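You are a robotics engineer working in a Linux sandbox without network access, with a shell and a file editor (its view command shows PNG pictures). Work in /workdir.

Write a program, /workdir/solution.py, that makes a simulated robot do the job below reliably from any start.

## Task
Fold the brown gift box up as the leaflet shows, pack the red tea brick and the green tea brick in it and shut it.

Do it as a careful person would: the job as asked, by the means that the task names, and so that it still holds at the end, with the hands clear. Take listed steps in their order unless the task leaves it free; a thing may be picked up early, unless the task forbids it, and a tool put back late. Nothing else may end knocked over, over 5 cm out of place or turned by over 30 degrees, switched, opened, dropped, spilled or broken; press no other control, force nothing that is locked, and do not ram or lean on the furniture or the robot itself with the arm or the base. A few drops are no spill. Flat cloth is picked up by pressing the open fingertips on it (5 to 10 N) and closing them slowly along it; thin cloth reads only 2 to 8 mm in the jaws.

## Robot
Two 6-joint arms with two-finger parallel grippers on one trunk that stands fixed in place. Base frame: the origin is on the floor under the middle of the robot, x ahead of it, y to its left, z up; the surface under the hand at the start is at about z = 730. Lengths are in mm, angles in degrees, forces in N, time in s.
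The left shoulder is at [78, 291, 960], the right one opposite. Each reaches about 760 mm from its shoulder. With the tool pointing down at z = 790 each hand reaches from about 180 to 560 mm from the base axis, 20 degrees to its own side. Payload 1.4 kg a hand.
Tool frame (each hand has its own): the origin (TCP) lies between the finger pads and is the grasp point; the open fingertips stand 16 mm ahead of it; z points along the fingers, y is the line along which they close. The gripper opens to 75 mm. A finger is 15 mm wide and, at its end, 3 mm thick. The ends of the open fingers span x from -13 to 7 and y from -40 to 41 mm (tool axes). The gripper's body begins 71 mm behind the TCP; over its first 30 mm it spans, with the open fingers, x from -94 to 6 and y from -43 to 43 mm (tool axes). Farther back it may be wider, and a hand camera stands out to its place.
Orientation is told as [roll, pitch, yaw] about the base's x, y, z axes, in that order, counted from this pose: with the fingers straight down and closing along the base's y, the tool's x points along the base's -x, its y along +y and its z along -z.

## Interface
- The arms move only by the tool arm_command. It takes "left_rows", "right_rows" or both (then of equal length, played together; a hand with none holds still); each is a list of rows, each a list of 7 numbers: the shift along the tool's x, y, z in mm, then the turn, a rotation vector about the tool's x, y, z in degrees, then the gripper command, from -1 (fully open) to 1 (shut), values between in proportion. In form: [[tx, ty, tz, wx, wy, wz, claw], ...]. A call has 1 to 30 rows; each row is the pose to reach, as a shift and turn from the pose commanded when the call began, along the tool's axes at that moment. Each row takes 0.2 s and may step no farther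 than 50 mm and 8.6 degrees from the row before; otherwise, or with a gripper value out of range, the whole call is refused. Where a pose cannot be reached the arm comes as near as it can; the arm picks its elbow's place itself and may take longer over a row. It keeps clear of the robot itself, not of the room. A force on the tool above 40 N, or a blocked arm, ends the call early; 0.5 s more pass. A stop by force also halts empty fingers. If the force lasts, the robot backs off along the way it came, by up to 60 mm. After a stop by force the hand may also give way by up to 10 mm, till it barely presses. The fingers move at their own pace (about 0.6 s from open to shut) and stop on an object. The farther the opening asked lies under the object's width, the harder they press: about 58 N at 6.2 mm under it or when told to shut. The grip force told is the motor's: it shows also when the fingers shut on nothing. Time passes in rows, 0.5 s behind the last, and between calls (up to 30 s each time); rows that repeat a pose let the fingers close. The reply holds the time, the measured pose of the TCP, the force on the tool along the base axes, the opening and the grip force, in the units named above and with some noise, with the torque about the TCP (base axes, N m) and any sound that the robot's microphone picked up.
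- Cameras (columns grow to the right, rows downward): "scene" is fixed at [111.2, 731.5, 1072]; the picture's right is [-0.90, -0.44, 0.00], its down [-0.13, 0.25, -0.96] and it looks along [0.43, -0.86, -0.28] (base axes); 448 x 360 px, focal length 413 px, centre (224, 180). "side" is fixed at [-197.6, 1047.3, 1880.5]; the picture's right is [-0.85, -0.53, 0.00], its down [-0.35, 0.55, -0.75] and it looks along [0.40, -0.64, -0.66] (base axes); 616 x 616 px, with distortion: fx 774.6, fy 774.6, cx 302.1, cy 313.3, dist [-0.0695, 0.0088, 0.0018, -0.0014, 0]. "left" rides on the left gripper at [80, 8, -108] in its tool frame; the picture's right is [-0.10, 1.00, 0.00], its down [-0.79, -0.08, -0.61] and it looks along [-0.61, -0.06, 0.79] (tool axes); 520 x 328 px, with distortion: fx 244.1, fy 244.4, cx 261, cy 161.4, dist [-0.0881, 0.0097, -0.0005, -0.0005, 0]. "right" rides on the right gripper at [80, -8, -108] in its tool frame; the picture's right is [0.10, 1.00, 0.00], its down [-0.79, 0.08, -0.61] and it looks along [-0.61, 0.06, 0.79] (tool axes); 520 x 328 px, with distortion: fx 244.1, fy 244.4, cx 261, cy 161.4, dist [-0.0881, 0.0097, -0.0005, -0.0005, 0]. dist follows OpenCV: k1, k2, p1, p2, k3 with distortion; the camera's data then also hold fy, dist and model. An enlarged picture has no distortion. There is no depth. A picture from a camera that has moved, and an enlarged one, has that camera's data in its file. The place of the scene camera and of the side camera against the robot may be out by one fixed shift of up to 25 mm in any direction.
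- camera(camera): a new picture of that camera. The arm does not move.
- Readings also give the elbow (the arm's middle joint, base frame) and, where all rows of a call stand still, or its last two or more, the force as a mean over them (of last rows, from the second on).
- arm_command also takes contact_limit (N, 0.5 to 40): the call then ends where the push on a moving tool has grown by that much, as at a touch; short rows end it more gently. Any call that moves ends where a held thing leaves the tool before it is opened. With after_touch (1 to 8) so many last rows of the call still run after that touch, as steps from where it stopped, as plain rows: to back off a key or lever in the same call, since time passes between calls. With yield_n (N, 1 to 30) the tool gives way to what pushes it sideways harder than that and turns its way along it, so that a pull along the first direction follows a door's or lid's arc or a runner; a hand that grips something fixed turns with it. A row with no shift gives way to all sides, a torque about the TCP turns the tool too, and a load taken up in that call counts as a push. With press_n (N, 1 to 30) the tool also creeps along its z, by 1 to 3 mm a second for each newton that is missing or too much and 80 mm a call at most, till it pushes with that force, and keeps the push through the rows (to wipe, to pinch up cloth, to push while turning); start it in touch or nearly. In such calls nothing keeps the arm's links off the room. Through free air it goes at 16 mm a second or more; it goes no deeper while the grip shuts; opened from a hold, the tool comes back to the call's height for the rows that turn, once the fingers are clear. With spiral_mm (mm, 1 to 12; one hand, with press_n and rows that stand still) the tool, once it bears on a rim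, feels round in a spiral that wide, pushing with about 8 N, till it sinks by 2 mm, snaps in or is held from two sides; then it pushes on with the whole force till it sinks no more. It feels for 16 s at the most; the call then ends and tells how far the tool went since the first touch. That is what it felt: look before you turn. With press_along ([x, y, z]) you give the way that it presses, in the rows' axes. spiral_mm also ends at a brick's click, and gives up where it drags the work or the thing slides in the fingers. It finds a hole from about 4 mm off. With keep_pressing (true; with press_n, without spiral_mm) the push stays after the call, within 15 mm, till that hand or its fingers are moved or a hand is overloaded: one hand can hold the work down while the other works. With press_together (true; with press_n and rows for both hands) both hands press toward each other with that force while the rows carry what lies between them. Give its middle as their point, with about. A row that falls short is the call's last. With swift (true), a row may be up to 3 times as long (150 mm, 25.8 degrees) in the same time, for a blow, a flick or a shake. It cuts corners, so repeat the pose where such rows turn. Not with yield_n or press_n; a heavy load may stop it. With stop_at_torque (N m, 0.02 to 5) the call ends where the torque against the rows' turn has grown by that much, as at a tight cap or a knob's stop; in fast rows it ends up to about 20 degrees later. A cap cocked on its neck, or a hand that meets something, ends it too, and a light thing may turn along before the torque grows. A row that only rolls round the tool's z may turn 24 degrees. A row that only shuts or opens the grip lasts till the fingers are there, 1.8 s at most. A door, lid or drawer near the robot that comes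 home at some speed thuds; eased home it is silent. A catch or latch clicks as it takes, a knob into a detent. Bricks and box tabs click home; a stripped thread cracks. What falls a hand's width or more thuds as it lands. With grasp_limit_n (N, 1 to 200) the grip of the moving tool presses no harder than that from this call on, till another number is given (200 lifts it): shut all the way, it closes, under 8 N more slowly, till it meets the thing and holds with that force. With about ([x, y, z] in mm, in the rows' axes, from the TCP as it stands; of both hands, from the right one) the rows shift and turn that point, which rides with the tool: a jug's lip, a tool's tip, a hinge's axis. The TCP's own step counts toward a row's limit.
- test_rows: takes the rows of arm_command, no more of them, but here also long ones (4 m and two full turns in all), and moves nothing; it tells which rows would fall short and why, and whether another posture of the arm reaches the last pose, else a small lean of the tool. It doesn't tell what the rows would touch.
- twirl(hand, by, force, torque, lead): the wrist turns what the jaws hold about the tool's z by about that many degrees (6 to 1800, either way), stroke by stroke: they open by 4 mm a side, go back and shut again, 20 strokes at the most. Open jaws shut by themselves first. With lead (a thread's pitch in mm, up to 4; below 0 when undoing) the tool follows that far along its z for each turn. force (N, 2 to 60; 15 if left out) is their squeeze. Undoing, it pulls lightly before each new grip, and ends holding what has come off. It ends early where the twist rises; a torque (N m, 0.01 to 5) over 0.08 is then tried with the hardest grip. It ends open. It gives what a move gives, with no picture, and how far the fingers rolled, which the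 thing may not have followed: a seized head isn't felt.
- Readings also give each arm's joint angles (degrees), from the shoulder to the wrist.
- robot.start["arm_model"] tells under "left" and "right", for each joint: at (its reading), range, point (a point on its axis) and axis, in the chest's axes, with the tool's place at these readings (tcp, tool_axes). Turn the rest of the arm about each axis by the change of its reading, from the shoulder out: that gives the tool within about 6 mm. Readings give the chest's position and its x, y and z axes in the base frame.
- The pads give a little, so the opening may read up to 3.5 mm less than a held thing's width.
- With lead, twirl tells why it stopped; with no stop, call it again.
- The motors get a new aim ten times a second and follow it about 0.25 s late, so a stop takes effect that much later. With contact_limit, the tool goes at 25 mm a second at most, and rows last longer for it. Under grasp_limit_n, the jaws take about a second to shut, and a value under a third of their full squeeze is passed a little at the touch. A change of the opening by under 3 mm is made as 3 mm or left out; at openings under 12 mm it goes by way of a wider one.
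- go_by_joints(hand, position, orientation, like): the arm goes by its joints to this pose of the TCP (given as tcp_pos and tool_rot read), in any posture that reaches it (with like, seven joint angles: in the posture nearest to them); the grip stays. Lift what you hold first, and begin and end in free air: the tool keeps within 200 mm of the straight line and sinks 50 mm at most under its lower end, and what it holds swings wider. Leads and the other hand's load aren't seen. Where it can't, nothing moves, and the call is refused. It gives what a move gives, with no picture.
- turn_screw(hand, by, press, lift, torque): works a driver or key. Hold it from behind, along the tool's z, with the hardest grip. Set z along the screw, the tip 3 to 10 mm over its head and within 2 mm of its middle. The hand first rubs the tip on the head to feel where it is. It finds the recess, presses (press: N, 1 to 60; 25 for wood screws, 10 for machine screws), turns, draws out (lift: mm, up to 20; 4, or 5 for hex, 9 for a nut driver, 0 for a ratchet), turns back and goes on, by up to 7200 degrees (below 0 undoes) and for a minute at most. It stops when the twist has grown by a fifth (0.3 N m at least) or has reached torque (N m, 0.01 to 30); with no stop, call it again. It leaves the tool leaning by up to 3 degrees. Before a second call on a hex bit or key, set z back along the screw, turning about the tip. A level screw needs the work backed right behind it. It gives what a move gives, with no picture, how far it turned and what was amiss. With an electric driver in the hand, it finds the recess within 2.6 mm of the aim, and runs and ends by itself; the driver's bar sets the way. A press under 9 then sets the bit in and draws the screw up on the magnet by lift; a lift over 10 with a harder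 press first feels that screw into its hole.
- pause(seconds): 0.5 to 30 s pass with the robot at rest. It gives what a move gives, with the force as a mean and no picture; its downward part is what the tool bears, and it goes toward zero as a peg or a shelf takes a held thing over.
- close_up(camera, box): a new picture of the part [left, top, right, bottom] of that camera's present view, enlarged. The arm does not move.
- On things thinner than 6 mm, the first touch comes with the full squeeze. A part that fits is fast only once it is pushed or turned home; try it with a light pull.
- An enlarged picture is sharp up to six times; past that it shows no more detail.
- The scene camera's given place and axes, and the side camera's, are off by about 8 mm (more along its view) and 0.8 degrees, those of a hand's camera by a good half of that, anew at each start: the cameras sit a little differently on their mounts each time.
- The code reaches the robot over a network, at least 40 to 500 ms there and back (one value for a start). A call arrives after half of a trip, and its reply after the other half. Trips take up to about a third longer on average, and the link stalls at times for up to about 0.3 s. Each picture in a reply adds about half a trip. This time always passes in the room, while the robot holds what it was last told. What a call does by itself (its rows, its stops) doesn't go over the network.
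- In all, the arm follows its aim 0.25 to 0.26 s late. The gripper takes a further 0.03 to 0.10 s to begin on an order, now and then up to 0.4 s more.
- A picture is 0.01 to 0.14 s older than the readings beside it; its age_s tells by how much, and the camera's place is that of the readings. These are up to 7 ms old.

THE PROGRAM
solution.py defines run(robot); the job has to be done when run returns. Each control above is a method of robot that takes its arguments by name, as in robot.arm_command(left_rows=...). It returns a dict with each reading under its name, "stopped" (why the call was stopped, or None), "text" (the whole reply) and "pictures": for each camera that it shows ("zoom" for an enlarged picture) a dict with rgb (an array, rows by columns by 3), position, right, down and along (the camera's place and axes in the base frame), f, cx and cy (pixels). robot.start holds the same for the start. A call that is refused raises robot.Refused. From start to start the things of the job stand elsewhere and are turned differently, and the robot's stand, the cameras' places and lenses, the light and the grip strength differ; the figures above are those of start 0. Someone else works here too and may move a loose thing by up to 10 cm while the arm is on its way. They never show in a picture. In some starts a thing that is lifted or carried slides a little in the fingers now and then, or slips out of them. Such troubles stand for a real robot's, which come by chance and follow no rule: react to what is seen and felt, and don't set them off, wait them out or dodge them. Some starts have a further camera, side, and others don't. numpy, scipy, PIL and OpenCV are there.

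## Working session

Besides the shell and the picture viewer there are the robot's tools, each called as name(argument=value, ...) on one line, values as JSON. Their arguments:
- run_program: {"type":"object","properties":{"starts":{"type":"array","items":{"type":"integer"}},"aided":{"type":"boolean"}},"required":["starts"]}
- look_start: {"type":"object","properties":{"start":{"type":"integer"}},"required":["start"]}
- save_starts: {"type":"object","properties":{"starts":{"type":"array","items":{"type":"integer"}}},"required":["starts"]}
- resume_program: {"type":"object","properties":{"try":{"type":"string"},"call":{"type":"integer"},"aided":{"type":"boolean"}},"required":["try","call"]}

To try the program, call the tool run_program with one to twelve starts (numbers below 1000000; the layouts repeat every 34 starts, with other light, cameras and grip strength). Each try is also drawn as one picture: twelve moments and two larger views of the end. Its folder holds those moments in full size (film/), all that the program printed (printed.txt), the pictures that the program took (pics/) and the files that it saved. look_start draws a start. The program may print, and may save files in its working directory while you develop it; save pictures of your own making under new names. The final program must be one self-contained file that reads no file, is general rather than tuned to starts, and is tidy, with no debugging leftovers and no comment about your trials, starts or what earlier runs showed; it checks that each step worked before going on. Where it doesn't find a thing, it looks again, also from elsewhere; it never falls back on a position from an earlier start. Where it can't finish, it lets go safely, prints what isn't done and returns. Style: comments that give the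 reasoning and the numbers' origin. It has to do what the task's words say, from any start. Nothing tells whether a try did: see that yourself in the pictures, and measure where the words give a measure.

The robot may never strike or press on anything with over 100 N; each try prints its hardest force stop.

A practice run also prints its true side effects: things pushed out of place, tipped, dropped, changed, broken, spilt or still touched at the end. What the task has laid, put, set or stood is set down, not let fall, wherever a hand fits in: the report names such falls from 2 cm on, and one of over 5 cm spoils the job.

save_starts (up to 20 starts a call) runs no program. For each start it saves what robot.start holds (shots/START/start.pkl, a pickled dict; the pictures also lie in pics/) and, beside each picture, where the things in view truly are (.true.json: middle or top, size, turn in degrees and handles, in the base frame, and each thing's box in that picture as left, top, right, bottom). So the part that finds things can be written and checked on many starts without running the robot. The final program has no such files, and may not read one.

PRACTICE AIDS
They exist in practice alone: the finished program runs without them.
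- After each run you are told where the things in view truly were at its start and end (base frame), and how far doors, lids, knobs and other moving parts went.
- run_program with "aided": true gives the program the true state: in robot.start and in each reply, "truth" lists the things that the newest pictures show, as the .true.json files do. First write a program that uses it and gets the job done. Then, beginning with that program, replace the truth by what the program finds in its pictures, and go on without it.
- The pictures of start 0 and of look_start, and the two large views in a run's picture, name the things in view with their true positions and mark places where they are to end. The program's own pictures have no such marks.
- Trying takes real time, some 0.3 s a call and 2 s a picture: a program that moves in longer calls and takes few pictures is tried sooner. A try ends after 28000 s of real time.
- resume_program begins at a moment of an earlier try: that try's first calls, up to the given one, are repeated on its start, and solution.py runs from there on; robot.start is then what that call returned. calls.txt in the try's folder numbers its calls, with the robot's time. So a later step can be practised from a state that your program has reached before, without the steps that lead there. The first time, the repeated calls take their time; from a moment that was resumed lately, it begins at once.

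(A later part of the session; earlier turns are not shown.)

```bash
cd /workdir; cat src/d_rig.py src/e_plan.py
```

```text
# ---------------------------------------------------------------- moving and looking
PLATFORM = (vec(-200, -400, 865), vec(165, 400, 925))  # the slab that carries the arms
REST = {hand: tool_at((290, 430 * SIGN[hand], 880), rot(Z, 15 * SIGN[hand]) @ DOWN) for hand in HANDS}
OPEN = 75.0
PATIENCE = 1500  # s; about twice what the job takes


class Stuck(Exception):
    """The job cannot go on."""


def room_gap(balls, far):
    """Least gap of each posture to the robot's platform and to the leaflet, which leans back from x = far."""
    platform = np.linalg.norm(np.maximum(np.maximum(PLATFORM[0] - balls, balls - PLATFORM[1]), 0), axis=-1)
    leaflet = (far - balls[..., 0]) * cos(20) + (balls[..., 2] - TABLE) * sin(20)
    return (np.minimum(platform, leaflet) - RADII).min(-1)


class Rig:
    """The robot, moved by true poses: the tracker's error estimates are taken out of each command."""

    def __init__(self, robot):
        self.robot, self.reply, self.world = robot, robot.start, Tracker()
        self.command = {hand: self.read(hand) for hand in HANDS}
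        self.opening = {hand: self.width(hand) for hand in HANDS}
        self.wanted, self.looked_from = dict(self.command), dict(self.command)
        self.mount = {hand: np.eye(4) for hand in HANDS}
        self.lower = {hand: 2.5 for hand in HANDS}  # how much sooner the fingertips touch down than pictures tell
        self.tint, self.near, self.far, self.clicks, self.done = {}, 200.0, 620.0, 0, []
        self.deadline = robot.start['time'] + PATIENCE

    def read(self, hand):
        turn = Rotation.from_euler('xyz', self.reply[hand + '_tool_rot'], degrees=True).as_matrix()
        return pose(turn @ DOWN, self.reply[hand + '_tcp_pos'])

    def true(self, hand, M=None):
        M = self.read(hand) if M is None else M
        R, d = self.world.error(hand)
        return pose(R @ M[:3, :3], M[:3, 3] + d - self.lower[hand] * Z)

    def told(self, hand, M):
        R, d = self.world.error(hand)
        return pose(R.T @ M[:3, :3], M[:3, 3] - d + self.lower[hand] * Z)

    def aim(self, hand):
        return self.true(hand, self.command[hand])

    def width(self, hand):
        return self.reply[hand + '_gripper_width']

    def force(self, hand):
        return vec(*self.reply.get(hand + '_mean force', self.reply[hand + '_ft_force']))

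    def balls(self, hand):
        return arm_balls(hand, self.true(hand), self.width(hand))[1]

    def play(self, hand, path, loose=False, beside=None, **options):
        """Plays a list of (pose to command, opening). Returns False if the arm was stopped.

        With `loose` the hand holds nothing, so it goes on where the robot thinks that it has lost something.
        `beside` is a true pose to which the other hand moves meanwhile.
        """
        other, ramp = OTHER[hand], 4
        if beside is not None:
            self.wanted[other], ramp = self.told(other, beside), min(len(path), 30)
        while path:
            part = {hand: path[:30]}
            if self.wanted[other] is not self.command[other]:  # a stop has taken the other hand's press away
                part[other] = [(between(self.command[other], self.wanted[other], min(1, (i + 1) / ramp)),
                                self.opening[other]) for i in range(max(ramp, len(part[hand])))]
                part[hand] += part[hand][-1:] * (ramp - len(part[hand]))
            rows = {arm + '_rows': [self._row(arm, *step) for step in steps] for arm, steps in part.items()}
            self.note(self.robot.arm_command(**rows, **options))
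            why = str(self.reply['stopped'] or '') + self.reply['text']
            if self.reply['stopped'] or 'out of reach' in why:
                row = re.search(r'stopped in row (\d+)', why)
                done = min(int(row.group(1)) if row else 1, len(path))
                self.command = {arm: self.read(arm) for arm in HANDS}
                self.wanted[hand], self.opening[hand] = self.command[hand], path[done - 1][1]
                if not (loose and 'left the tool' in why):
                    return False
                ahead = path[min(done, len(path) - 1)]
                path = [(between(self.command[hand], ahead[0], 0.5), ahead[1]), ahead] + path[done + 1:]
            else:
                self.command[hand], self.opening[hand] = part[hand][-1]
                self.command[other], self.wanted[hand] = self.wanted[other], self.command[hand]
                path = path[30:]
        return True

    def _row(self, hand, M, opening):
        M = inv(self.command[hand]) @ M
        claw = float(np.clip(1 - 2 * opening / OPEN, -1, 1))
        return [*M[:3, 3].tolist(), *np.degrees(rotvec(M[:3, :3])).tolist(), claw]

    def note(self, reply):
        self.reply = reply
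        if reply['time'] > self.deadline:
            self.deadline = np.inf  # what follows is only the letting go
            raise Stuck('the job has taken far too long')
        self.clicks += sum(line.count('click') for line in reply['text'].split('\n') if line.startswith('heard'))

    def wait(self, seconds):
        self.note(self.robot.pause(seconds=seconds))

    def go(self, hand, *way, step=25, turn=6, hold=1, **options):
        """Straight moves through true poses, each alone or paired with a jaw opening; step and turn per row."""
        here, opening, path = self.command[hand], self.opening[hand], []
        for goal in way:
            goal, opening = goal if isinstance(goal, tuple) else (goal, opening)
            goal = self.told(hand, goal)
            count = max(np.linalg.norm(goal[:3, 3] - here[:3, 3]) / step,
                        np.degrees(np.linalg.norm(rotvec(here[:3, :3].T @ goal[:3, :3]))) / turn, 1)
            path += [(between(here, goal, t), opening) for t in np.linspace(0, 1, int(np.ceil(count)) + 1)[1:]]
            here = goal
        return self.play(hand, path + path[-1:] * hold, **options)

    def grip(self, hand, opening, limit=200, rows=4):
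        return self.go(hand, (self.aim(hand), opening), hold=rows, grasp_limit_n=limit)

    def settle(self, hand, M, offset=(0, 0, 0)):
        """Friction leaves the arm short of its aim. Makes that up and returns the offset that it took."""
        offset = vec(*offset)
        for _ in range(2):
            short = M[:3, 3] - self.true(hand)[:3, 3]
            if np.linalg.norm(short) < 0.8:
                break
            offset = np.clip(offset + 0.8 * short, -12, 12)
            self.go(hand, shifted(M, offset), step=4)
        return offset

    def _route(self, hand, goal, clear):
        """A way by the joints, with the shoulder lifting the arm over what stands on the table."""
        start, end = solve_arm(hand, self.command[hand])[0], solve_arm(hand, goal)[0]
        t = np.linspace(0, 1, 61)
        onward, arch = np.clip((t - 0.1) / 0.8, 0, 1), np.clip(np.minimum(t, 1 - t) / 0.2, 0, 1)
        other, card, best = self.balls(OTHER[hand]), cKDTree(self.world.rim()[0]), None
        for lift in range(0, 36, 5):
            joints = start + np.outer(onward, end - start) - np.outer(arch, vec(0, lift, 0, 0, 0, 0))
            poses = np.array([forward(hand, q)[0] for q in joints])
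            balls = arm_balls(hand, poses, OPEN)[1]
            height = (balls[..., 2] - RADII).min(-1) - TABLE
            floor = np.minimum(clear, np.interp(t, (0, 0.2, 0.8, 1), (height[0] - 2, clear, clear, height[-1] - 2)))
            gaps = np.min([room_gap(balls, self.far), gap_between(balls, other), (card.query(balls)[0] - RADII).min(-1)], 0)
            margin = min((height - floor).min(), (gaps - min(15, gaps[0] - 2, gaps[-1] - 2)).min())
            if best is None or margin > best[0]:
                best = margin, poses
            if margin >= 0:
                break
        return best

    def travel(self, hand, M, opening=None, clear=60):
        """Takes the hand through free air to M, `clear` mm above the table on the way."""
        opening = self.opening[hand] if opening is None else opening
        goal = self.told(hand, M)
        margin, poses = self._route(hand, goal, clear)
        log('  route', hand, round(margin)) if margin < 0 else 0
        path, last = [], self.command[hand]
        for this, ahead in zip(poses, poses[1:]):
            turn = np.degrees(np.linalg.norm(rotvec(last[:3, :3].T @ ahead[:3, :3])))
            if turn > 8.3 or np.linalg.norm(ahead[:3, 3] - last[:3, 3]) > 40:
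                path.append(this)
                last = this
        way = [(self.true(hand, this), opening) for this in path] + [(M, opening)]
        return self.go(hand, *way, step=45, turn=8.4, hold=2)

    def rest(self, hand):
        if np.linalg.norm(self.command[hand][:3, 3] - REST[hand][:3, 3]) > 40:
            self.travel(hand, REST[hand], OPEN)

    def picture(self, viewer):
        picture = Picture(self.robot.camera(camera=viewer)['pictures'][viewer], viewer)
        if viewer in HANDS:
            tool, before = self.read(viewer), self.looked_from[viewer]
            picture.place, picture.pivot = picture.place @ self.mount[viewer], tool[:3, 3]
            picture.hide_fingers(tool, self.width(viewer))
            # The hand's error changes with its posture, by some mm and a degree or two at most.
            mm = np.linalg.norm(tool[:3, 3] - before[:3, 3])
            deg = np.degrees(np.linalg.norm(rotvec(before[:3, :3].T @ tool[:3, :3])))
            self.world.loosen(Tracker.VIEWER[viewer], min(0.5 + mm / 80 + deg / 25, 4), min(0.2 + deg / 60, 1.5))
            self.looked_from[viewer] = tool
        for hand in HANDS:
            if hand != viewer:
                picture.hide_balls(self.world.camera(picture), self.balls(hand))
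        if viewer not in self.tint:
            self.tint[viewer] = picture.table_tint()
        picture.sort_colours(self.tint[viewer])
        self.last_picture = picture
        return picture

    def calibrate(self, hand):
        """Finds how the hand's camera sits on its mount, from the fingertips that it sees. Returns a score."""
        picture = Picture(self.robot.close_up(camera=hand, box=[150, 70, 370, 209])['pictures']['zoom'], hand)
        tool, score = fit_fingertips(picture, self.read(hand), self.width(hand))
        return inv(picture.place) @ self.read(hand) @ inv(tool), score

    def look(self, viewer, **unsure):
        """Brings the tracker up to date from one picture. `unsure` creases are tried over a range first."""
        picture, world = self.picture(viewer), self.world
        before = world.x.copy(), world.P.copy()
        met = world.fit(picture)
        for name, (low, high) in unsure.items():
            choices = np.arange(low, high + 1, 4.0)
            costs = world.scan(picture, name, choices) + abs(choices - world.angle(name)) / 4
            if abs(choices[costs.argmin()] - world.angle(name)) > 8:
                world.x, world.P = before[0].copy(), before[1].copy()
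                world.expect(name, choices[costs.argmin()], 5)
                before = world.x.copy(), world.P.copy()
                met = world.fit(picture)
        return met


# ---------------------------------------------------------------- choosing how to stand
GOOD, ENOUGH = 7, 4  # margins for choosing a new place for the box, and for leaving it where it lies


class Stance:
    """One way to do a piece of work: its settings, and the tool poses (box frame) that it passes."""

    def __init__(self, poses, width, cost=0.0, **settings):
        self.poses, self.width, self.cost = np.array(poses), width, cost
        self.__dict__.update(settings)


def margins(hand, stance, boxes, far):
    """For each box pose, how far the stance keeps from joint limits (degrees) and from the room (mm)."""
    slack, balls = arm_balls(hand, boxes[:, None] @ stance.poses, stance.width)
    return np.minimum(np.minimum(slack, room_gap(balls, far) / 2).min(1), 15) - stance.cost, balls


def choose(work, box, far):
    """The best (margin, hand, stance, stance of the holding hand) for the box where it lies."""
    def ranked(stances, hand):
        found = [(*margins(hand, stance, box[None], far), stance) for stance in stances]
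        return sorted(((m[0], hand, stance, balls[0]) for m, balls, stance in found), key=lambda f: -f[0])

    workers = sorted(sum((ranked(work.stances, hand) for hand in work.hands), []), key=lambda f: -f[0])
    if not work.holds:
        return (*workers[0][:3], None)
    holders, best = {hand: ranked(work.holds, hand) for hand in HANDS}, (-999, *workers[0][1:3], work.holds[0])
    for margin, hand, stance, balls in workers:
        for held, _, hold, hold_balls in holders[OTHER[hand]]:
            if min(margin, held) <= max(best[0], -5):
                break
            both = min(margin, held, gap_between(balls, hold_balls).min() / 2 - stance.cost - hold.cost)
            if both > best[0]:
                best = both, hand, stance, hold
    return best


def stations(rig):
    """Box poses on a grid at which the box, as folded now, keeps within the room that the blank had."""
    boxes = np.array([planar(x, y, turn, TABLE) for x in np.arange(rig.near + 50, 580, 20)
                      for y in range(-200, 201, 40) for turn in range(0, 360, 15)])
    P = box_corners(rig.world.angles()) @ np.swapaxes(boxes[:, :3, :3], 1, 2) + boxes[:, None, :3, 3]
    return boxes[(P[..., 0].max(1) < rig.far - 12) & (P[..., 0].min(1) > rig.near - 70) & (abs(P[..., 1]).max(1) < 345)]


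def on_table(work, boxes, near):
    return ((work.needs_table @ np.swapaxes(boxes[..., :3, :3], -1, -2))[..., 0].min(-1) + boxes[..., 0, 3]) > near - 18


def promise(work, boxes, rig):
    """Like choose's margin for many box poses at once, but without the gap between the two arms."""
    def best(hand, stances, among):
        found = np.full(len(boxes), -99.0)
        for stance in stances:
            slack = solve_arm(hand, boxes[among, None] @ stance.poses)[1].min(1)
            better = np.flatnonzero(among)[np.minimum(slack, 15) - stance.cost > np.maximum(found[among], 0)]
            found[better] = np.maximum(found[better], margins(hand, stance, boxes[better], rig.far)[0])
        return found

    each = {hand: best(hand, work.stances, on_table(work, boxes, rig.near)) for hand in work.hands}
    if work.holds:
        each = {hand: np.minimum(found, best(OTHER[hand], work.holds[::2], found > 0)) for hand, found in each.items()}
    return np.max(list(each.values()), 0)


def best_station(rig, steps):
    """The place for the box at which the arms can do most of the next steps, each a list of works."""
    boxes, here = stations(rig), rig.world.box()
    turn = abs(wrap(np.degrees(np.arctan2(boxes[:, 1, 0], boxes[:, 0, 0])) - heading(here)))
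    score = -turn / 60 - np.linalg.norm(boxes[:, :2, 3] - here[:2, 3], axis=1) / 200
    going = np.ones(len(boxes), bool)
    for index, step in enumerate(steps):
        found = np.full((len(step), len(boxes)), -99.0)
        found[:, going] = [promise(work, boxes[going], rig) for work in step]
        if index == 0:
            score += np.minimum(found.max(0), GOOD + 4) * 4
        score += np.where(found > GOOD, np.minimum(found, GOOD + 5), 0).sum(0)
        going &= (found > GOOD).all(0)
    best = None
    for index in np.argsort(-score)[:25]:
        margin = max(choose(work, boxes[index], rig.far)[0] for work in steps[0] if on_table(work, boxes[index], rig.near)
                     or len(steps[0]) == 1 or work is steps[0][0])
        if best is None or margin > best[0]:
            best = margin, boxes[index]
        if margin > GOOD:
            break
    return best[1]


def way_to(rig, goal):
    """Box poses from where it lies to goal, turning about its middle and keeping off the leaflet."""
    here, corners = rig.world.box(), box_corners(rig.world.angles())
    middle = pose(p=(corners.min(0) + corners.max(0)) / 2 * (1, 1, 0))
    way = [between(here @ middle, goal @ middle, t) @ inv(middle) for t in np.linspace(0, 1, 21)]
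    limit = max(rig.far - 12, carry(here, corners)[:, 0].max())
    return np.array([shifted(box, -X * max(0, carry(box, corners)[:, 0].max() - limit)) for box in way])
```

```bash
cd /workdir; sed -n 1,330p src/f_work.py
```

```text
# ---------------------------------------------------------------- the pieces of work
class Crease:
    """Tool poses about a crease. Its frame has y inward and z up; a positive roll leans the hand inward."""

    def __init__(self, frame, flip, lean):
        self.frame, self.flip, self.lean = frame, flip, lean

    def tool(self, y, z, roll, inner=0.0):
        """The pose (box frame) with the point `inner` mm inward of the fingertips' middle at (y, z)."""
        axes = rot(X, -roll) @ rot(Y, self.lean) @ rot(Z, 90 - 90 * self.flip) @ DOWN
        return self.frame @ tool_at((0, y, z), axes, self.flip * inner)

    def where(self, tool, inner=0.0):
        """(y, z) of that point for a tool pose in the box frame."""
        return carry(inv(self.frame) @ tool, (0, self.flip * inner, TIP))[1:]


def on_panel(angle, reach, off=0.0):
    """(y, z) of a point `reach` out from the crease and `off` to the inside of the panel's middle plane."""
    return vec(-reach * cos(angle) + off * sin(angle), CARD / 2 + reach * sin(angle) + off * cos(angle))


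def clear_of_walls(M, front):
    """Whether the shut fingers at M (box frame) keep off the sides, and off the front wall if that stands."""
    P = carry(M, np.concatenate([np.linspace(tip, root, 30) for tip, root in (
        ((6.5, y, TIP), (6.5, 5 * y, -40)) for y in (3, -3))] + [np.linspace((-6, 0, TIP), (-80, 0, -60), 40)]))
    P = P[P[:, 2] < 50]
    return not ((abs(P[:, 1]) > 72) & (abs(P[:, 0]) < 125)).any() and not (front and (P[:, 0] < -50).any())


def holding_stances(point, away, front=False):
    """Ways to stand shut fingertips on the base at `point`, upright or leaning toward `away` (degrees)."""
    tilts = [(0, 0)] + [(lean, away + turn) for lean in (15, 28) for turn in (-50, 0, 50)]
    poses = [(lean, tool_at((*point, CARD), rot(rot(Z, way) @ Y, lean) @ rot(Z, yaw) @ DOWN))
             for lean, way in tilts for yaw in range(0, 360, 45)]
    return [Stance([M, shifted(M, 50 * Z)], 0, lean / 10) for lean, M in poses if clear_of_walls(M, front)]


class Work:
    """A piece of work for one hand. If it has `holds`, the other hand presses the base down meanwhile."""
    hands, holds = HANDS, ()
    needs_table = np.zeros((1, 3))  # box points that must lie over the table

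    def start(self, rig, hand, stance, hold):
        self.rig, self.world, self.hand, self.stance, self.hold = rig, rig.world, hand, stance, hold

    def placed(self, M, push=(0, 0, 0)):
        """A box-frame pose in the base frame, commanded past it so far that the tips push so (box frame, N)."""
        box = self.world.box()
        return loaded(self.hand, box @ M, box[:3, :3] @ push)

    def tool(self):
        return inv(self.world.box()) @ self.rig.true(self.hand)

    def go(self, *way, **options):
        return self.rig.go(self.hand, *way, **options)

    def touch(self, tool):
        """Lowers the hand in steps to where the box-frame pose `tool` should touch. Returns how much higher it does."""
        self.go(self.placed(shifted(tool, 8 * Z)), step=10)
        offset, free = self.rig.settle(self.hand, self.placed(shifted(tool, 8 * Z))) * (1, 1, 0), self.rig.force(self.hand)[2]
        for height in (4, 1.5, -1, -4, -7):
            self.go(shifted(self.placed(tool), offset + height * Z), step=3)
            if self.rig.force(self.hand)[2] > max(free, 0) + 3:
                break
        log('touch', height, f1(offset), f1(self.tool()[:3, 3] - tool[:3, 3]), f0(self.rig.force(self.hand)))
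        return self.tool()[2, 3] - tool[2, 3]

    def hold_down(self, press):
        rig, hand = self.rig, OTHER[self.hand]
        down, above = self.hold.poses[:2]
        rig.travel(hand, self.world.box() @ above, 0)
        rig.look(hand)
        down = self.world.box() @ down
        rig.go(hand, shifted(down, 8 * Z), step=12, hold=0)
        rig.go(hand, loaded(hand, down, -0.7 * press * Z), step=3, hold=2)
        for _ in range(3):
            missing = press - rig.force(hand)[2]
            if missing < 4:
                break
            rig.go(hand, shifted(rig.aim(hand), -min(missing / 2.5, 5) * Z), step=3, hold=2)
        st('hold')

    def let_up(self):
        hand = OTHER[self.hand]
        self.rig.go(hand, self.world.box() @ self.hold.poses[1], step=12)


class Panel(Work):
    """Stands up a panel that lies flat on the table, with one hand: pinch, bite, and squeeze past upright."""
    BITE = 55
    inside, roll = 6, 37  # of the pinch

    def __init__(self, name, frames, length, overfold=0, enough=0, swing=124):
        self.name, self.length, self.overfold, self.enough, self.swing = name, length, overfold, enough, swing
        self.needs_table = np.array([carry(frame, (0, -length - 15, 0)) for frame in frames])
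        creases = [Crease(frame, flip, lean) for frame in frames for flip in (1, -1) for lean in (0, -8, 8, -15, 15)]
        self.stances = [Stance(self.passes(c), 45, abs(c.lean) / 3, crease=c) for c in creases]

    def passes(self, crease):
        return [crease.tool(5, 0, self.roll, 22), crease.tool(-self.length, 5, self.BITE - 90),
                crease.tool(-self.length - 10, 45, self.BITE - 90), crease.tool(14, 22, 34), crease.tool(0, 70, 0)]

    def land(self, inside, roll, width):
        """Sets the inner fingertip down `inside` the crease. Returns the height that it reads there."""
        return CARD + self.touch(self.stance.crease.tool(inside, CARD, roll, width / 2)) - 0.5

    def pinch(self):
        """Clamps the panel between its crease and its cut edge and rolls the hand about the crease.

        Both fingertips must bear at first: the inner on the card, the outer on the table, 2.8 mm lower.
        Returns whether the panel stayed between them.
        """
        rig, crease, length, inside, press, level = self.rig, self.stance.crease, self.length, self.inside, 27, -2
        span = inside + length

        def at(roll, width, force, above=0, y=inside):
            return self.placed(crease.tool(y, floor + above, roll, width / 2), -force * Z)

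        rig.travel(self.hand, self.placed(crease.tool(inside, 45, level, span / 2 + 3)), span + 6)
        rig.look(self.hand)
        floor = self.land(inside + 2, level, span + 6)
        self.go(at(level, span + 6, 0.6 * press, y=inside + 2), (at(level, span, press), span), step=2.5)
        # As the panel rises, the inner fingertip slides up to the crease and the jaws follow.
        rolls = np.linspace(self.roll / 8, self.roll, 8)
        rolled = [at(roll, np.interp(roll, (10, 25), (span - 2, min(span - 2, length - 4.7 * (inside > 4)))), press) for roll in rolls]
        clamped = at(level, span, press)
        self.go((clamped, 0), clamped, clamped, *rolled[:5], turn=2.4, hold=0, grasp_limit_n=12.5)
        held = rig.width(self.hand) > length - 9
        st('rolled', f1(crease.where(self.tool(), rig.width(self.hand) / 2)))
        if held:
            self.go(*rolled[5:], turn=1.6, hold=8)
            held = rig.width(self.hand) > length - 9
            st('pinch top', f1(crease.where(self.tool(), rig.width(self.hand) / 2)))
            self.go((at(self.roll, span + 6, press / 2), span + 6), hold=2, grasp_limit_n=200)
        self.go((at(10, span + 12, 0, 6), span + 12), at(0, span + 12, 0, 35), grasp_limit_n=200)
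        self.world.expect(self.name, 20 if held else 5, 4)
        self.world.loosen(Tracker.BOX, 2, 0.5)
        st('pinched', held)
        return held

    def lower_pad(self, point, width, roll=BITE - 90):
        return self.placed(self.stance.crease.tool(*point, roll, -width / 2))

    def feel_table(self, width):
        """Touches the table outside the raised edge with the lower finger. Returns the height that it reads."""
        # The finger's back touches 1.5 mm under its pad's end.
        return vec(0, self.touch(self.stance.crease.tool(-self.length - 12, 1.5, self.BITE - 90, -width / 2)))

    def bite(self, to):
        """Slips the lower pad under the raised edge, shuts, and swings the panel up about its crease."""
        rig, crease, length, width = self.rig, self.stance.crease, self.length, 22
        along, across = on_panel(self.BITE, 1) - on_panel(self.BITE, 0), on_panel(self.BITE, 0, 1) - on_panel(0, 0)
        rig.travel(self.hand, self.lower_pad((-length - 12, 30), width), width, clear=25)
        rig.look(self.hand)
        edge, lift = on_panel(self.world.angle(self.name), length), self.feel_table(width)
        depth = min(16, (edge[1] - 4.4) / along[1])
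        before, under = edge + 5 * along - width / 2 * across + lift, edge - 1.2 * across - depth * along + lift
        before[1] = max(before[1], under[1] + 1)
        self.go(self.lower_pad(before + (-2, 5), width), self.lower_pad(before, width), step=5)
        offset = rig.settle(self.hand, self.lower_pad(before, width))
        self.go(shifted(self.lower_pad(under + (1.5, 0), width), offset), step=3, hold=2)
        st('under', f1(under), f1(crease.where(self.tool(), -width / 2)), f1(offset))
        rig.grip(self.hand, 0, 45, rows=3)
        st('bit')

        def swung(angle):
            return self.placed(crease.tool(*(on_panel(angle, length - depth) + lift), angle - 90))

        self.go(swung(self.BITE), *map(swung, np.linspace(self.BITE, to, 10)), step=4, turn=4, hold=12)
        st('swung')
        flat = 1.2 < rig.width(self.hand) < 2.4  # wider, the pads had only the edge between them, at a slant
        self.go(*map(swung, np.linspace(to, 75, 5)), turn=6, hold=0)
        self.go((swung(75), 30), hold=2, grasp_limit_n=200)
        self.go(self.placed(crease.tool(*on_panel(75, length + 25), -15)))
        self.world.expect(self.name, (0.54 if flat else 0.42) * to, 8)
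        self.world.loosen(Tracker.BOX, 5, 2)
        st('bitten')
        return flat

    def squeeze(self, overfold):
        """With the inner fingertip standing on the card, the outer one folds the panel far past upright."""
        rig, crease, length, press = self.rig, self.stance.crease, self.length, 27
        rig.travel(self.hand, self.placed(crease.tool(length + 10, length + 14, 3, OPEN / 2)), OPEN, clear=45)
        rig.look(self.hand)
        first = self.world.angle(self.name)
        inside = min(OPEN - 10 - length * cos(min(first, 90)), length + 20)  # the outer finger clears the edge by 10
        self.go(self.placed(crease.tool(inside, length + 8, 3, OPEN / 2)), hold=0)
        floor = self.land(inside, 3, OPEN)

        def at(angle, force=press):
            y, z = on_panel(angle, length - 9, -2) - (inside, 4)  # a leaning finger stands on its back corner
            roll = min(np.degrees(np.arctan2(z, -y)), np.interp(angle, (75, 120), (3, 28)))
            width = (inside * sin(angle) + 2.6 * cos(angle) + 2) / sin(angle - roll)
            push = crease.frame[:3, :3] @ vec(0, force / 9, -force)  # the inward part spares the inner tip's friction
            return self.placed(crease.tool(inside, floor, roll, width / 2), push), width

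        self.go(self.placed(crease.tool(inside, floor, 3, OPEN / 2), -0.85 * press * Z), step=3)
        self.go(*map(at, np.linspace(70, overfold, 16)), step=3, turn=2.5, hold=2)
        st('over', f'in{inside:.0f} w{at(overfold)[1]:.0f}', f1(crease.where(self.tool(), rig.width(self.hand) / 2) - (0, floor)))
        rig.wait(10)
        st('held')
        self.go(*[at(angle, 12) for angle in (130, 115, 100, 85)], (at(70, 3)[0], OPEN), step=5, turn=5, hold=0, loose=True)
        self.go(self.placed(crease.tool(inside, length + 20, 3, OPEN / 2)), step=15)
        self.world.expect(self.name, 0.58 * overfold, 6)
        self.world.loosen(Tracker.BOX, 3, 1)
        st('squeezed')

    def do(self):
        for _ in range(8):
            angle = self.world.angle(self.name)
            if angle > self.enough:
                return
            if self.length * sin(min(angle, 90)) < 6:
                self.pinch()
            elif angle < 56:
                self.bite(self.swing)
            else:
                self.squeeze(self.overfold)
            self.rig.look(self.hand)
        raise Stuck(f'the {self.name} does not stay up')


def side_work(side):
    s = SIGN[side]
    return Panel(side + ' side', [planar(x, 81.5 * s, 90 + 90 * s) for x in (0, -40, 40)], 39.4, 151, 81)


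def wing_work(side):
    s = SIGN[side]
    return Panel(side + ' lid wing', [planar(178, 77 * s, 90 + 90 * s)], 31.3, 165, 86)


def flap_work():
    """The flap is folded no farther than it must be: its spring against the front wall holds the lid shut."""
    return Panel('lid flap', [planar(228.3, 0, 90)], 30.7, enough=46, swing=104)


class Ear(Work):
    """Grips an ear by its faces and twists it round its crease. A push would only bend the side inward."""

    def __init__(self, side, end):
        s, e = SIGN[side], 1 if end == 'back' else -1
        self.FAR = 148 if end == 'back' else 140
        self.name, self.side = f'{side} {end} ear', side + ' side'
        self.corner, self.out, self.inward = vec(63.2 * e, 81.5 * s, 0), e * X, -s * Y
        self.holds = holding_stances((190, -40 * s), -25 * s) + holding_stances((0, -33 * s), -90 * s, end == 'back')
        passes = (0, 60), (0, 17), (50, 17), (100, 17), (self.FAR, 17), (90, 60)
        self.stances = [Stance([self.at(angle, fin, lean, z) for angle, z in passes], 20, abs(lean) / 4 + (fin < 0),
                               grasp=(fin, lean)) for fin, lean in ((1, 0), (1, -10), (1, 10), (-1, -5), (-1, -14))]

    def at(self, angle, fin, lean, z):
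        """The tool pose on the ear at `angle`; fin is 1 if the fingers' fin points away from the crease."""
        way = cos(angle) * self.out + sin(angle) * self.inward
        axes = np.c_[-fin * way, np.cross(Z, fin * way), -Z] @ rot(Y, lean)
        return tool_at(self.corner + (30 if fin > 0 else 39) * way + z * Z, axes)

    def do(self):
        rig, world = self.rig, self.world

        def at(angle, z=17):
            return self.placed(self.at(angle, *self.stance.grasp, z))

        self.hold_down(26)
        first = world.angle(self.name) / 2
        rig.travel(self.hand, at(first, 60), 54)
        rig.look(self.hand)
        self.go(at(first), step=12)
        rig.grip(self.hand, 0, 50)
        st('ear start')
        self.go(*map(at, np.linspace(first, self.FAR, 22)), turn=8, hold=3)
        st('ear far', f1(self.tool()[:3, 3] - (inv(world.box()) @ at(self.FAR))[:3, 3]))
        snap(self.hand)
        rig.wait(5)
        self.go(*map(at, np.linspace(self.FAR, 80, 9)), turn=8.2, hold=0)
        self.go((at(80), 24), hold=2, grasp_limit_n=200)
        self.go(at(80, 60), step=15)
        world.expect(self.name, 80, 6)
        world.loosen(Tracker.BOX, 3, 1.5)
        self.let_up()
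        st('ear done')


FRONT = planar(-66.6, 0, -90)


class FrontEdge(Panel):
    """Pinches the inner wall's edge off the table, so that a finger gets under it."""
    inside, roll = 2, 36  # the inner fingertip stands on the narrow wall top

    def __init__(self):
        super().__init__('inner wall', [planar(-112.3, 0, -90)], 37.4)
        for stance in self.stances:  # the finger's fin must pass between the ears
            stance.crease.frame = stance.crease.frame @ planar(-15 * stance.crease.flip, 0, 0)

    def passes(self, crease):
        return [crease.tool(5, 0, self.roll, 22), crease.tool(5, 0, 0, 22), crease.tool(0, 70, 0)]

    def do(self):
        for _ in range(4):
            self.pinch()
            self.rig.look(self.hand)
            if self.world.angle(self.name) > 6:
                return
        raise Stuck('the inner wall does not come off the table')


class FrontUp(Panel):
    """Ploughs under the raised edge, lifts the front wall, and creases the fold at its top.

    Rolled over uncreased, that fold gives too late: the inner wall ends too high for its slots.
    """

    def __init__(self):
        super().__init__('front wall', [FRONT], 83.1)
        for stance in self.stances:
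            stance.crease.frame = stance.crease.frame @ planar(-12 * stance.crease.flip, 0, 0)
        self.holds = holding_stances((35, 25), 0) + holding_stances((35, -25), 0)

    def passes(self, crease):
        return [crease.tool(y, z, self.BITE - 90, -18) for y, z in ((-95, 3), (-95, 30), (-35, 55))] + [
            crease.tool(-39, 3, 20), crease.tool(-32, 80, 0)]

    def do(self):
        rig, world, crease, width = self.rig, self.world, self.stance.crease, 22
        self.hold_down(22)
        rig.travel(self.hand, self.lower_pad((-95, 30), 36), 36, clear=25)
        rig.look(self.hand)
```

```bash
cd /workdir; sed -n 330,650p src/f_work.py
```

```text
        rig.look(self.hand)
        lift = self.feel_table(36)

        def under(angle, reach, width=36, force=0):
            tool = crease.tool(*(on_panel(angle, reach, -1.4) + lift + (0, 1.4)), self.BITE - 90, -width / 2)
            return self.placed(tool, force * X), width

        def upon(angle, roll, force):
            push = crease.frame[:3, :3] @ vec(0, -sin(angle) / 2, -cos(angle)) * force
            return self.placed(crease.tool(*(on_panel(angle, 26, 1.4) + lift), roll, width / 2), push), width

        def clamped(roll, force=12):
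            return self.placed(crease.tool(-38, CARD + lift[1], roll), -force * Z)

        self.go(under(0.5, 92), under(0.5, 74), under(8, 68), step=4, hold=0)
        st('ploughed')
        self.go(*[under(angle, 64, force=angle / 16) for angle in np.linspace(16, 72, 6)], step=8, hold=5)
        st('raised')
        self.go(under(55, 60, 28), under(50, 26, width), step=7, hold=0)
        st('deep')
        self.go(upon(35, -20, 3), upon(17, -8, 10), upon(0, 0, 18), step=4, turn=3, hold=2)
        st('bent', f1(crease.where(self.tool(), rig.width(self.hand) / 2) - lift))
        snap(self.hand)
        self.go((clamped(0), 0), hold=4, grasp_limit_n=45)
        st('clamped', f1(crease.where(self.tool()) - lift))
        self.go(clamped(20), turn=4, hold=15)
        st('creased', f1(crease.where(self.tool()) - lift))
        snap(self.hand)
        self.go(clamped(-12, 4), hold=0)
        self.go((clamped(-12, 4), 36), hold=1, grasp_limit_n=200)
        self.go(*[self.placed(crease.tool(*tip)) for tip in ((-34, 25, -5), (-30, 80, 0))], step=12)
        for name, angle in (('front wall', 30), ('wall top', 58), ('inner wall', 10)):
            world.expect(name, angle, 8)
        rig.look(self.hand)
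        self.let_up()
        st('front up')


class FrontRoll(Work):
    """Stands the front wall up with the outer finger and rolls the inner wall down with the inner one."""
    name = 'tabs'
    LEAN, WIDE = -42, 64

    def __init__(self):
        creases = [Crease(FRONT, flip, lean) for flip in (1, -1) for lean in (0, -10, 10, -20, 20)]
        self.stances = [Stance([self.behind(c, 10, 20), self.behind(c, 90)] + [self.at(c, 100)[0], c.tool(4, 3, 0)],
                               45, abs(c.lean) / 4, crease=c) for c in creases]
        self.holds = holding_stances((45, 30), 0) + holding_stances((45, -30), 0)

    def behind(self, crease, angle, back=0):
        """The pose with the outer finger behind the top of the front wall."""
        tip = on_panel(angle, 31, -1.4) if angle > 90 + self.LEAN else (
            on_panel(angle, 39, -1.4) + 8 * vec(-sin(self.LEAN), -cos(self.LEAN)))
        return crease.tool(tip[0] - back, max(tip[1], 2.5), self.LEAN, -self.WIDE / 2)

    @staticmethod
    def at(crease, turn):
        """Pose and opening with the inner wall turned so far from straight up, the front wall upright."""
        top = min(turn - 12, 88)
        y, z = (vec(0, 40.4) + 6.7 * vec(sin(top), cos(top)) + np.interp(turn, (90, 135), (25, 30)) * vec(sin(turn), cos(turn))
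                + CARD / 2 * vec(-cos(turn), sin(turn)))
        roll = np.interp(turn, (62, 90, 135), (-42, -27, -6))
        width = (y + CARD / 2) / cos(roll)
        return crease.tool(y, z, roll, width / 2), width

    def do(self):
        rig, world, crease, stop = self.rig, self.world, self.stance.crease, 15

        def outer():
            return crease.where(self.tool(), -rig.width(self.hand) / 2)

        def behind(angle, force):
            return self.placed(shifted(self.behind(crease, angle), felt), force * X)

        def at(turn):
            M, width = self.at(crease, turn)
            force = np.interp(turn, (62, 95, 150), (stop - 2, 8, 6)), 0, -np.interp(turn, (62, 95, 180), (0, 6, 3))
            return self.placed(shifted(M, felt), force), width

        self.hold_down(22)
        rig.travel(self.hand, self.placed(crease.tool(-58, 60, self.LEAN, -self.WIDE / 2)), self.WIDE)
        rig.look(self.hand)
        felt = self.touch(crease.tool(-54, 2, self.LEAN, -self.WIDE / 2)) * Z
        first = world.angle('front wall')
        self.go(*[behind(angle, stop * angle / 90) for angle in np.linspace(first, 90, 9)], step=6, hold=4)
        st('stood', stop, f1(outer()), f1(felt))
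        snap(self.hand)
        self.go(at(62), hold=2)
        st('ready', f1(crease.where(self.tool(), rig.width(self.hand) / 2)), f1(outer()))
        for first in (65, 105):
            self.go(*map(at, np.linspace(first, first + 30, 6)), step=4, turn=3, hold=0, loose=True)
            st(f'turn{first + 30}', f1(crease.where(self.tool(), rig.width(self.hand) / 2)), f1(outer()))

        def down(width, force):
            return self.placed(shifted(crease.tool(-1.4, CARD, 0, -width / 2), felt), (6, 0, -force))

        self.go((down(30, 8), 30), step=3, hold=2, loose=True)
        st('down', f1(crease.where(self.tool(), rig.width(self.hand) / 2)), f1(outer()))
        snap(self.hand)
        self.go(down(30, 3), (down(26, 3), 0), down(9, 3), step=2.5, hold=5, grasp_limit_n=50)
        st('squeezed', f1(outer()))
        snap(self.hand)
        self.go((self.placed(crease.tool(3, 10, 0)), 40), hold=2, loose=True, grasp_limit_n=200)
        st('opened')
        self.go(self.placed(crease.tool(3, 60, 0)), step=15, loose=True)
        for name, angle in (('front wall', 90), ('wall top', 80), ('inner wall', 100)):
            world.expect(name, angle, 3)
        rig.look(self.hand)
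        for y in (4.5, 7, 2):  # the wall top lies between -1.4 and 8.1
            if rig.clicks >= 2 or world.angle('front wall') < 80:
                break
            top = crease.tool(y, 42, 0)
            self.go((self.placed(shifted(top, 12 * Z)), 0))
            top = shifted(top, self.touch(top) * Z)
            self.go(self.placed(top, -24 * Z), step=2.5, hold=3)
            st('pressed')
            self.go(self.placed(shifted(top, 20 * Z)), step=10)
        self.let_up()
        st('rolled')
        if world.angle('front wall') < 80:
            raise Stuck('the front wall does not lock')


BACK = planar(66.7, 0, 90)


class Lid(Work):
    """What raising the back wall and shutting the lid have in common: a push on the lid's outer face."""
    creases = [Crease(BACK, flip, lean) for flip in (1, -1) for lean in (0, -10, 10, -20, 20)]
    wall, turn = 0, 0  # the back wall's angle at rest, and the lid's against the table

    def point(self, turn, reach, off=0.0):
        """(y, z) of a point `reach` along the lid, which has turned so far from lying flat.

        The back wall has the longer lever, so it stands upright when the lid is 20 degrees past that.
        """
        wall = np.interp(turn, (self.turn, max(110, self.turn + 50)), (self.wall, 90))
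        return on_panel(wall, 39) + on_panel(turn, reach, off) - on_panel(0, 0)

    def behind(self, crease, turn, back=0.0):
        """The pose with the shut fingers behind the lid's end."""
        if turn < 65:  # the lid's end rides on the finger's back, which thickens by 0.17 mm for each mm
            end = self.point(turn, 122.6, -1.4)
            under = np.clip((end[1] - 7) / sin(55), 0, 30)
            tip = end + under * vec(cos(55), -sin(55)) - (2.5 + 0.17 * under) * vec(sin(55), cos(55))
        else:
            tip = self.point(turn, 92, -np.interp(turn, (65, 180), (4.5, 2.7)))
        return crease.tool(tip[0] - back, max(tip[1], 4), -35)

    def pushing(self, turn, force=2):
        """2 N near the lid's end make the crease's moment."""
        return self.placed(self.behind(self.stance.crease, turn), force * vec(-sin(turn), 0, cos(turn)))

    def get_behind(self):
        self.wall = self.world.angle('back wall')
        self.turn = self.wall + self.world.angle('lid')
        self.rig.travel(self.hand, self.placed(shifted(self.behind(self.stance.crease, self.turn, 45), 25 * Z)), 0, clear=25)
        self.rig.look(self.hand)
        self.go(self.placed(self.behind(self.stance.crease, self.turn, 25)), step=12)


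class BackUp(Lid):
    """Lifts the lid by its flap, gets a finger under it, and pushes till the back wall stands."""
    name = 'back wall'

    def __init__(self):
        self.stances = [Stance([self.on_flap(c, 0), self.on_flap(c, 42), self.behind(c, 12, 45), self.behind(c, 55),
                                self.behind(c, 112)], 20, abs(c.lean) / 4, crease=c) for c in self.creases]
        self.holds = holding_stances((-10, 25), 180, True) + holding_stances((-10, -25), 180, True)

    def on_flap(self, crease, turn, up=14):
        """The pose with the flap between the jaws; it stands about 65 degrees off the lid."""
        roll = -20 + 0.76 * turn
        return crease.tool(*(self.point(turn, 122.6) + up * vec(sin(roll), cos(roll))), roll)

    def do(self):
        rig, world, crease = self.rig, self.world, self.stance.crease
        self.hold_down(15)
        rig.travel(self.hand, self.placed(self.on_flap(crease, 0, 55)), 34)
        rig.look(self.hand)
        self.go(self.placed(self.on_flap(crease, 0)), step=12)
        rig.grip(self.hand, 0, 45)
        st('flap')
        self.go(*[self.placed(self.on_flap(crease, turn), 1.5 * Z) for turn in np.linspace(5, 42, 8)], step=12, hold=10)
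        st('lifted')
        self.go(*[self.placed(self.on_flap(crease, turn)) for turn in (32, 22, 14)], hold=0)
        self.go((rig.aim(self.hand), 34), hold=2, grasp_limit_n=200)
        self.go(self.placed(self.on_flap(crease, 14, 60)))
        world.expect('back wall', 12, 6)
        rig.look(self.hand)
        st('let go')
        self.get_behind()
        for low, high in ((self.turn, 40), (45, 70), (75, 114)):
            self.go(*map(self.pushing, np.linspace(low, high, 6)), step=14, hold=2)
            st(f'stands{high}')
        snap(self.hand)
        self.go(*map(self.pushing, np.linspace(112, 55, 8)), self.placed(self.behind(crease, 55, 40)), hold=0)
        world.expect('back wall', 54, 6)
        world.expect('lid', 3, 3)
        rig.look(self.hand)
        self.let_up()
        st('back up')


class Shut(Lid):
    """Pushes the lid shut, while the other hand stands on the front wall and guides the flap in behind it."""
    name = 'lid'
    PRESS = 20

    def __init__(self):
        self.stances = [Stance([self.behind(c, 55, 45)] + [self.behind(c, turn) for turn in (95, 140, 160, 184)], 0,
                               abs(c.lean) / 4, crease=c) for c in self.creases]
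        creases = [Crease(FRONT @ planar(x, 0, 0), flip, lean) for x in (0, -25, 25) for flip in (1, -1)
                   for lean in (0, -12, 12)]
        self.holds = [Stance([self.on_wall(c, -38), shifted(self.on_wall(c, -38), vec(-15, 0, 40)), self.on_wall(c, -13)],
                             0, abs(c.lean) / 6, crease=c) for c in creases]

    @staticmethod
    def on_wall(crease, roll, width=0, rock=0):
        """The pose that stands on the wall's top with the back corner of the outer fingertip, 2.5 mm thick."""
        return Crease(crease.frame, crease.flip, crease.lean + rock).tool(3, 41.8, roll, -width / 2 - 2.5)

    def do(self):
        rig, world, guide = self.rig, self.world, OTHER[self.hand]

        def stand(roll, width, inward, rock=0):
            push = world.box()[:3, :3] @ vec(inward, 0, -self.PRESS)
            return loaded(guide, world.box() @ self.on_wall(self.hold.crease, roll, width, rock), push), width + 2 * (width > 0)

        self.hold_down(self.PRESS)
        self.get_behind()
        self.go(*map(self.pushing, np.linspace(self.turn, 150, 17)), step=14)
        offset = rig.settle(self.hand, self.pushing(150, 0))

        def lid(turn, force=0):
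            return shifted(self.pushing(turn, force), offset)

        def note(tag, turn):
            st(tag, f1(self.tool()[:3, 3] - self.behind(self.stance.crease, turn)[:3, 3]),
               f1(self.hold.crease.where(inv(world.box()) @ rig.true(guide), -rig.width(guide) / 2 - 2.5)))

        note('leaning', 150)
        self.go(lid(157), step=4)
        note('met', 157)
        snap(guide)
        rig.go(guide, stand(-24, 0, 2), turn=3, hold=0, beside=lid(155))
        note('half', 155)
        rig.go(guide, stand(-13, 0, 3), turn=3, hold=0, beside=lid(153))
        note('upright', 153)
        snap(guide)
        rig.go(guide, stand(-13, 9, 4), step=2, hold=2, beside=lid(151))
        note('opened', 151)
        snap(guide)
        for turn, width in ((156, 9), (159, 9), (162, 6), (165, 6), (168, 6)):
            if width != 9 and turn == 162:
                rig.go(guide, stand(-13, 5.5, 4), hold=2)
            self.go(lid(turn, 5), step=3, hold=2)
            note(f'turn{turn}', turn)
            if rig.force(self.hand)[2] > 14:
                rig.go(guide, *[stand(-13, 9 if width == 9 else 5.5, 4, rock) for rock in (6, -6, 6, -6, 0)], turn=4)
                note('rocked', turn)
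        snap(guide)
        rig.go(guide, stand(-13, 0, 2), stand(-22, 0, 1), hold=2)
        st('withdrawn')
        self.go(*[lid(turn, 7) for turn in np.linspace(171, 183, 6)], step=3, hold=10)
        st('pressed')
        snap(guide)
        self.go(shifted(rig.aim(self.hand), 15 * Z), step=3)
        st('eased')
        self.go(shifted(rig.aim(self.hand), 80 * Z))
        self.let_up()
        rig.look(self.hand)
        st('shut')
        for hand in HANDS:
            rig.rest(hand)
        rig.wait(10)
        snap('scene')
        st('later')


class Handle(Work):
    """Slides the box over the table by one of its standing sides."""

    def __init__(self, sides):
        self.stances = []
        for side, x, flip, lean in itertools.product(sides, (0, -20, 20), (1, -1), (0, -15, 15)):
            crease = Crease(planar(x, 81.5 * SIGN[side], 90 + 90 * SIGN[side]), flip, lean)
            grasp = crease.tool(-1, 18, -3)
            fin = carry(grasp, np.linspace((-6, 0, TIP), (-51.5, 0, -33), 20))
            if abs(fin[fin[:, 2] < 46, 0]).max() < 48:  # clear of the ears
                self.stances.append(Stance([grasp, crease.tool(-3, 70, -3)], 30, abs(lean) / 5))

    def plan(self, way, far):
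        """The hand and stance that take the box farthest along the way, and that part of the way."""
        def rated(hand, stance):
            margin = np.minimum.accumulate(margins(hand, stance, way, far)[0])
            count = (margin > ENOUGH).sum()
            return count, margin[max(count - 1, 0)], hand, stance

        count, _, hand, stance = max(itertools.starmap(rated, itertools.product(HANDS, self.stances)), key=lambda r: r[:2])
        return hand, stance, way[:count]

    def do(self, way):
        rig, world = self.rig, self.world
        grasp, above = self.stance.poses
        rig.travel(self.hand, self.placed(above), 36)
        rig.look(self.hand)
        self.go(self.placed(grasp), step=12)
        rig.grip(self.hand, 0, 45)
        st('handle')
        held = inv(world.box()) @ rig.true(self.hand)
        self.go(*[box @ grasp for box in way], step=14, turn=4, hold=2)
        st('slid')
        box = rig.true(self.hand) @ inv(held)
        world.x[Tracker.BOX] = *box[:2, 3], heading(box)
        world.loosen(Tracker.BOX, 5, 2)
        rig.grip(self.hand, 30, rows=2)
        self.go(self.placed(above), step=15)
        rig.look(self.hand)
        st('moved')
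```

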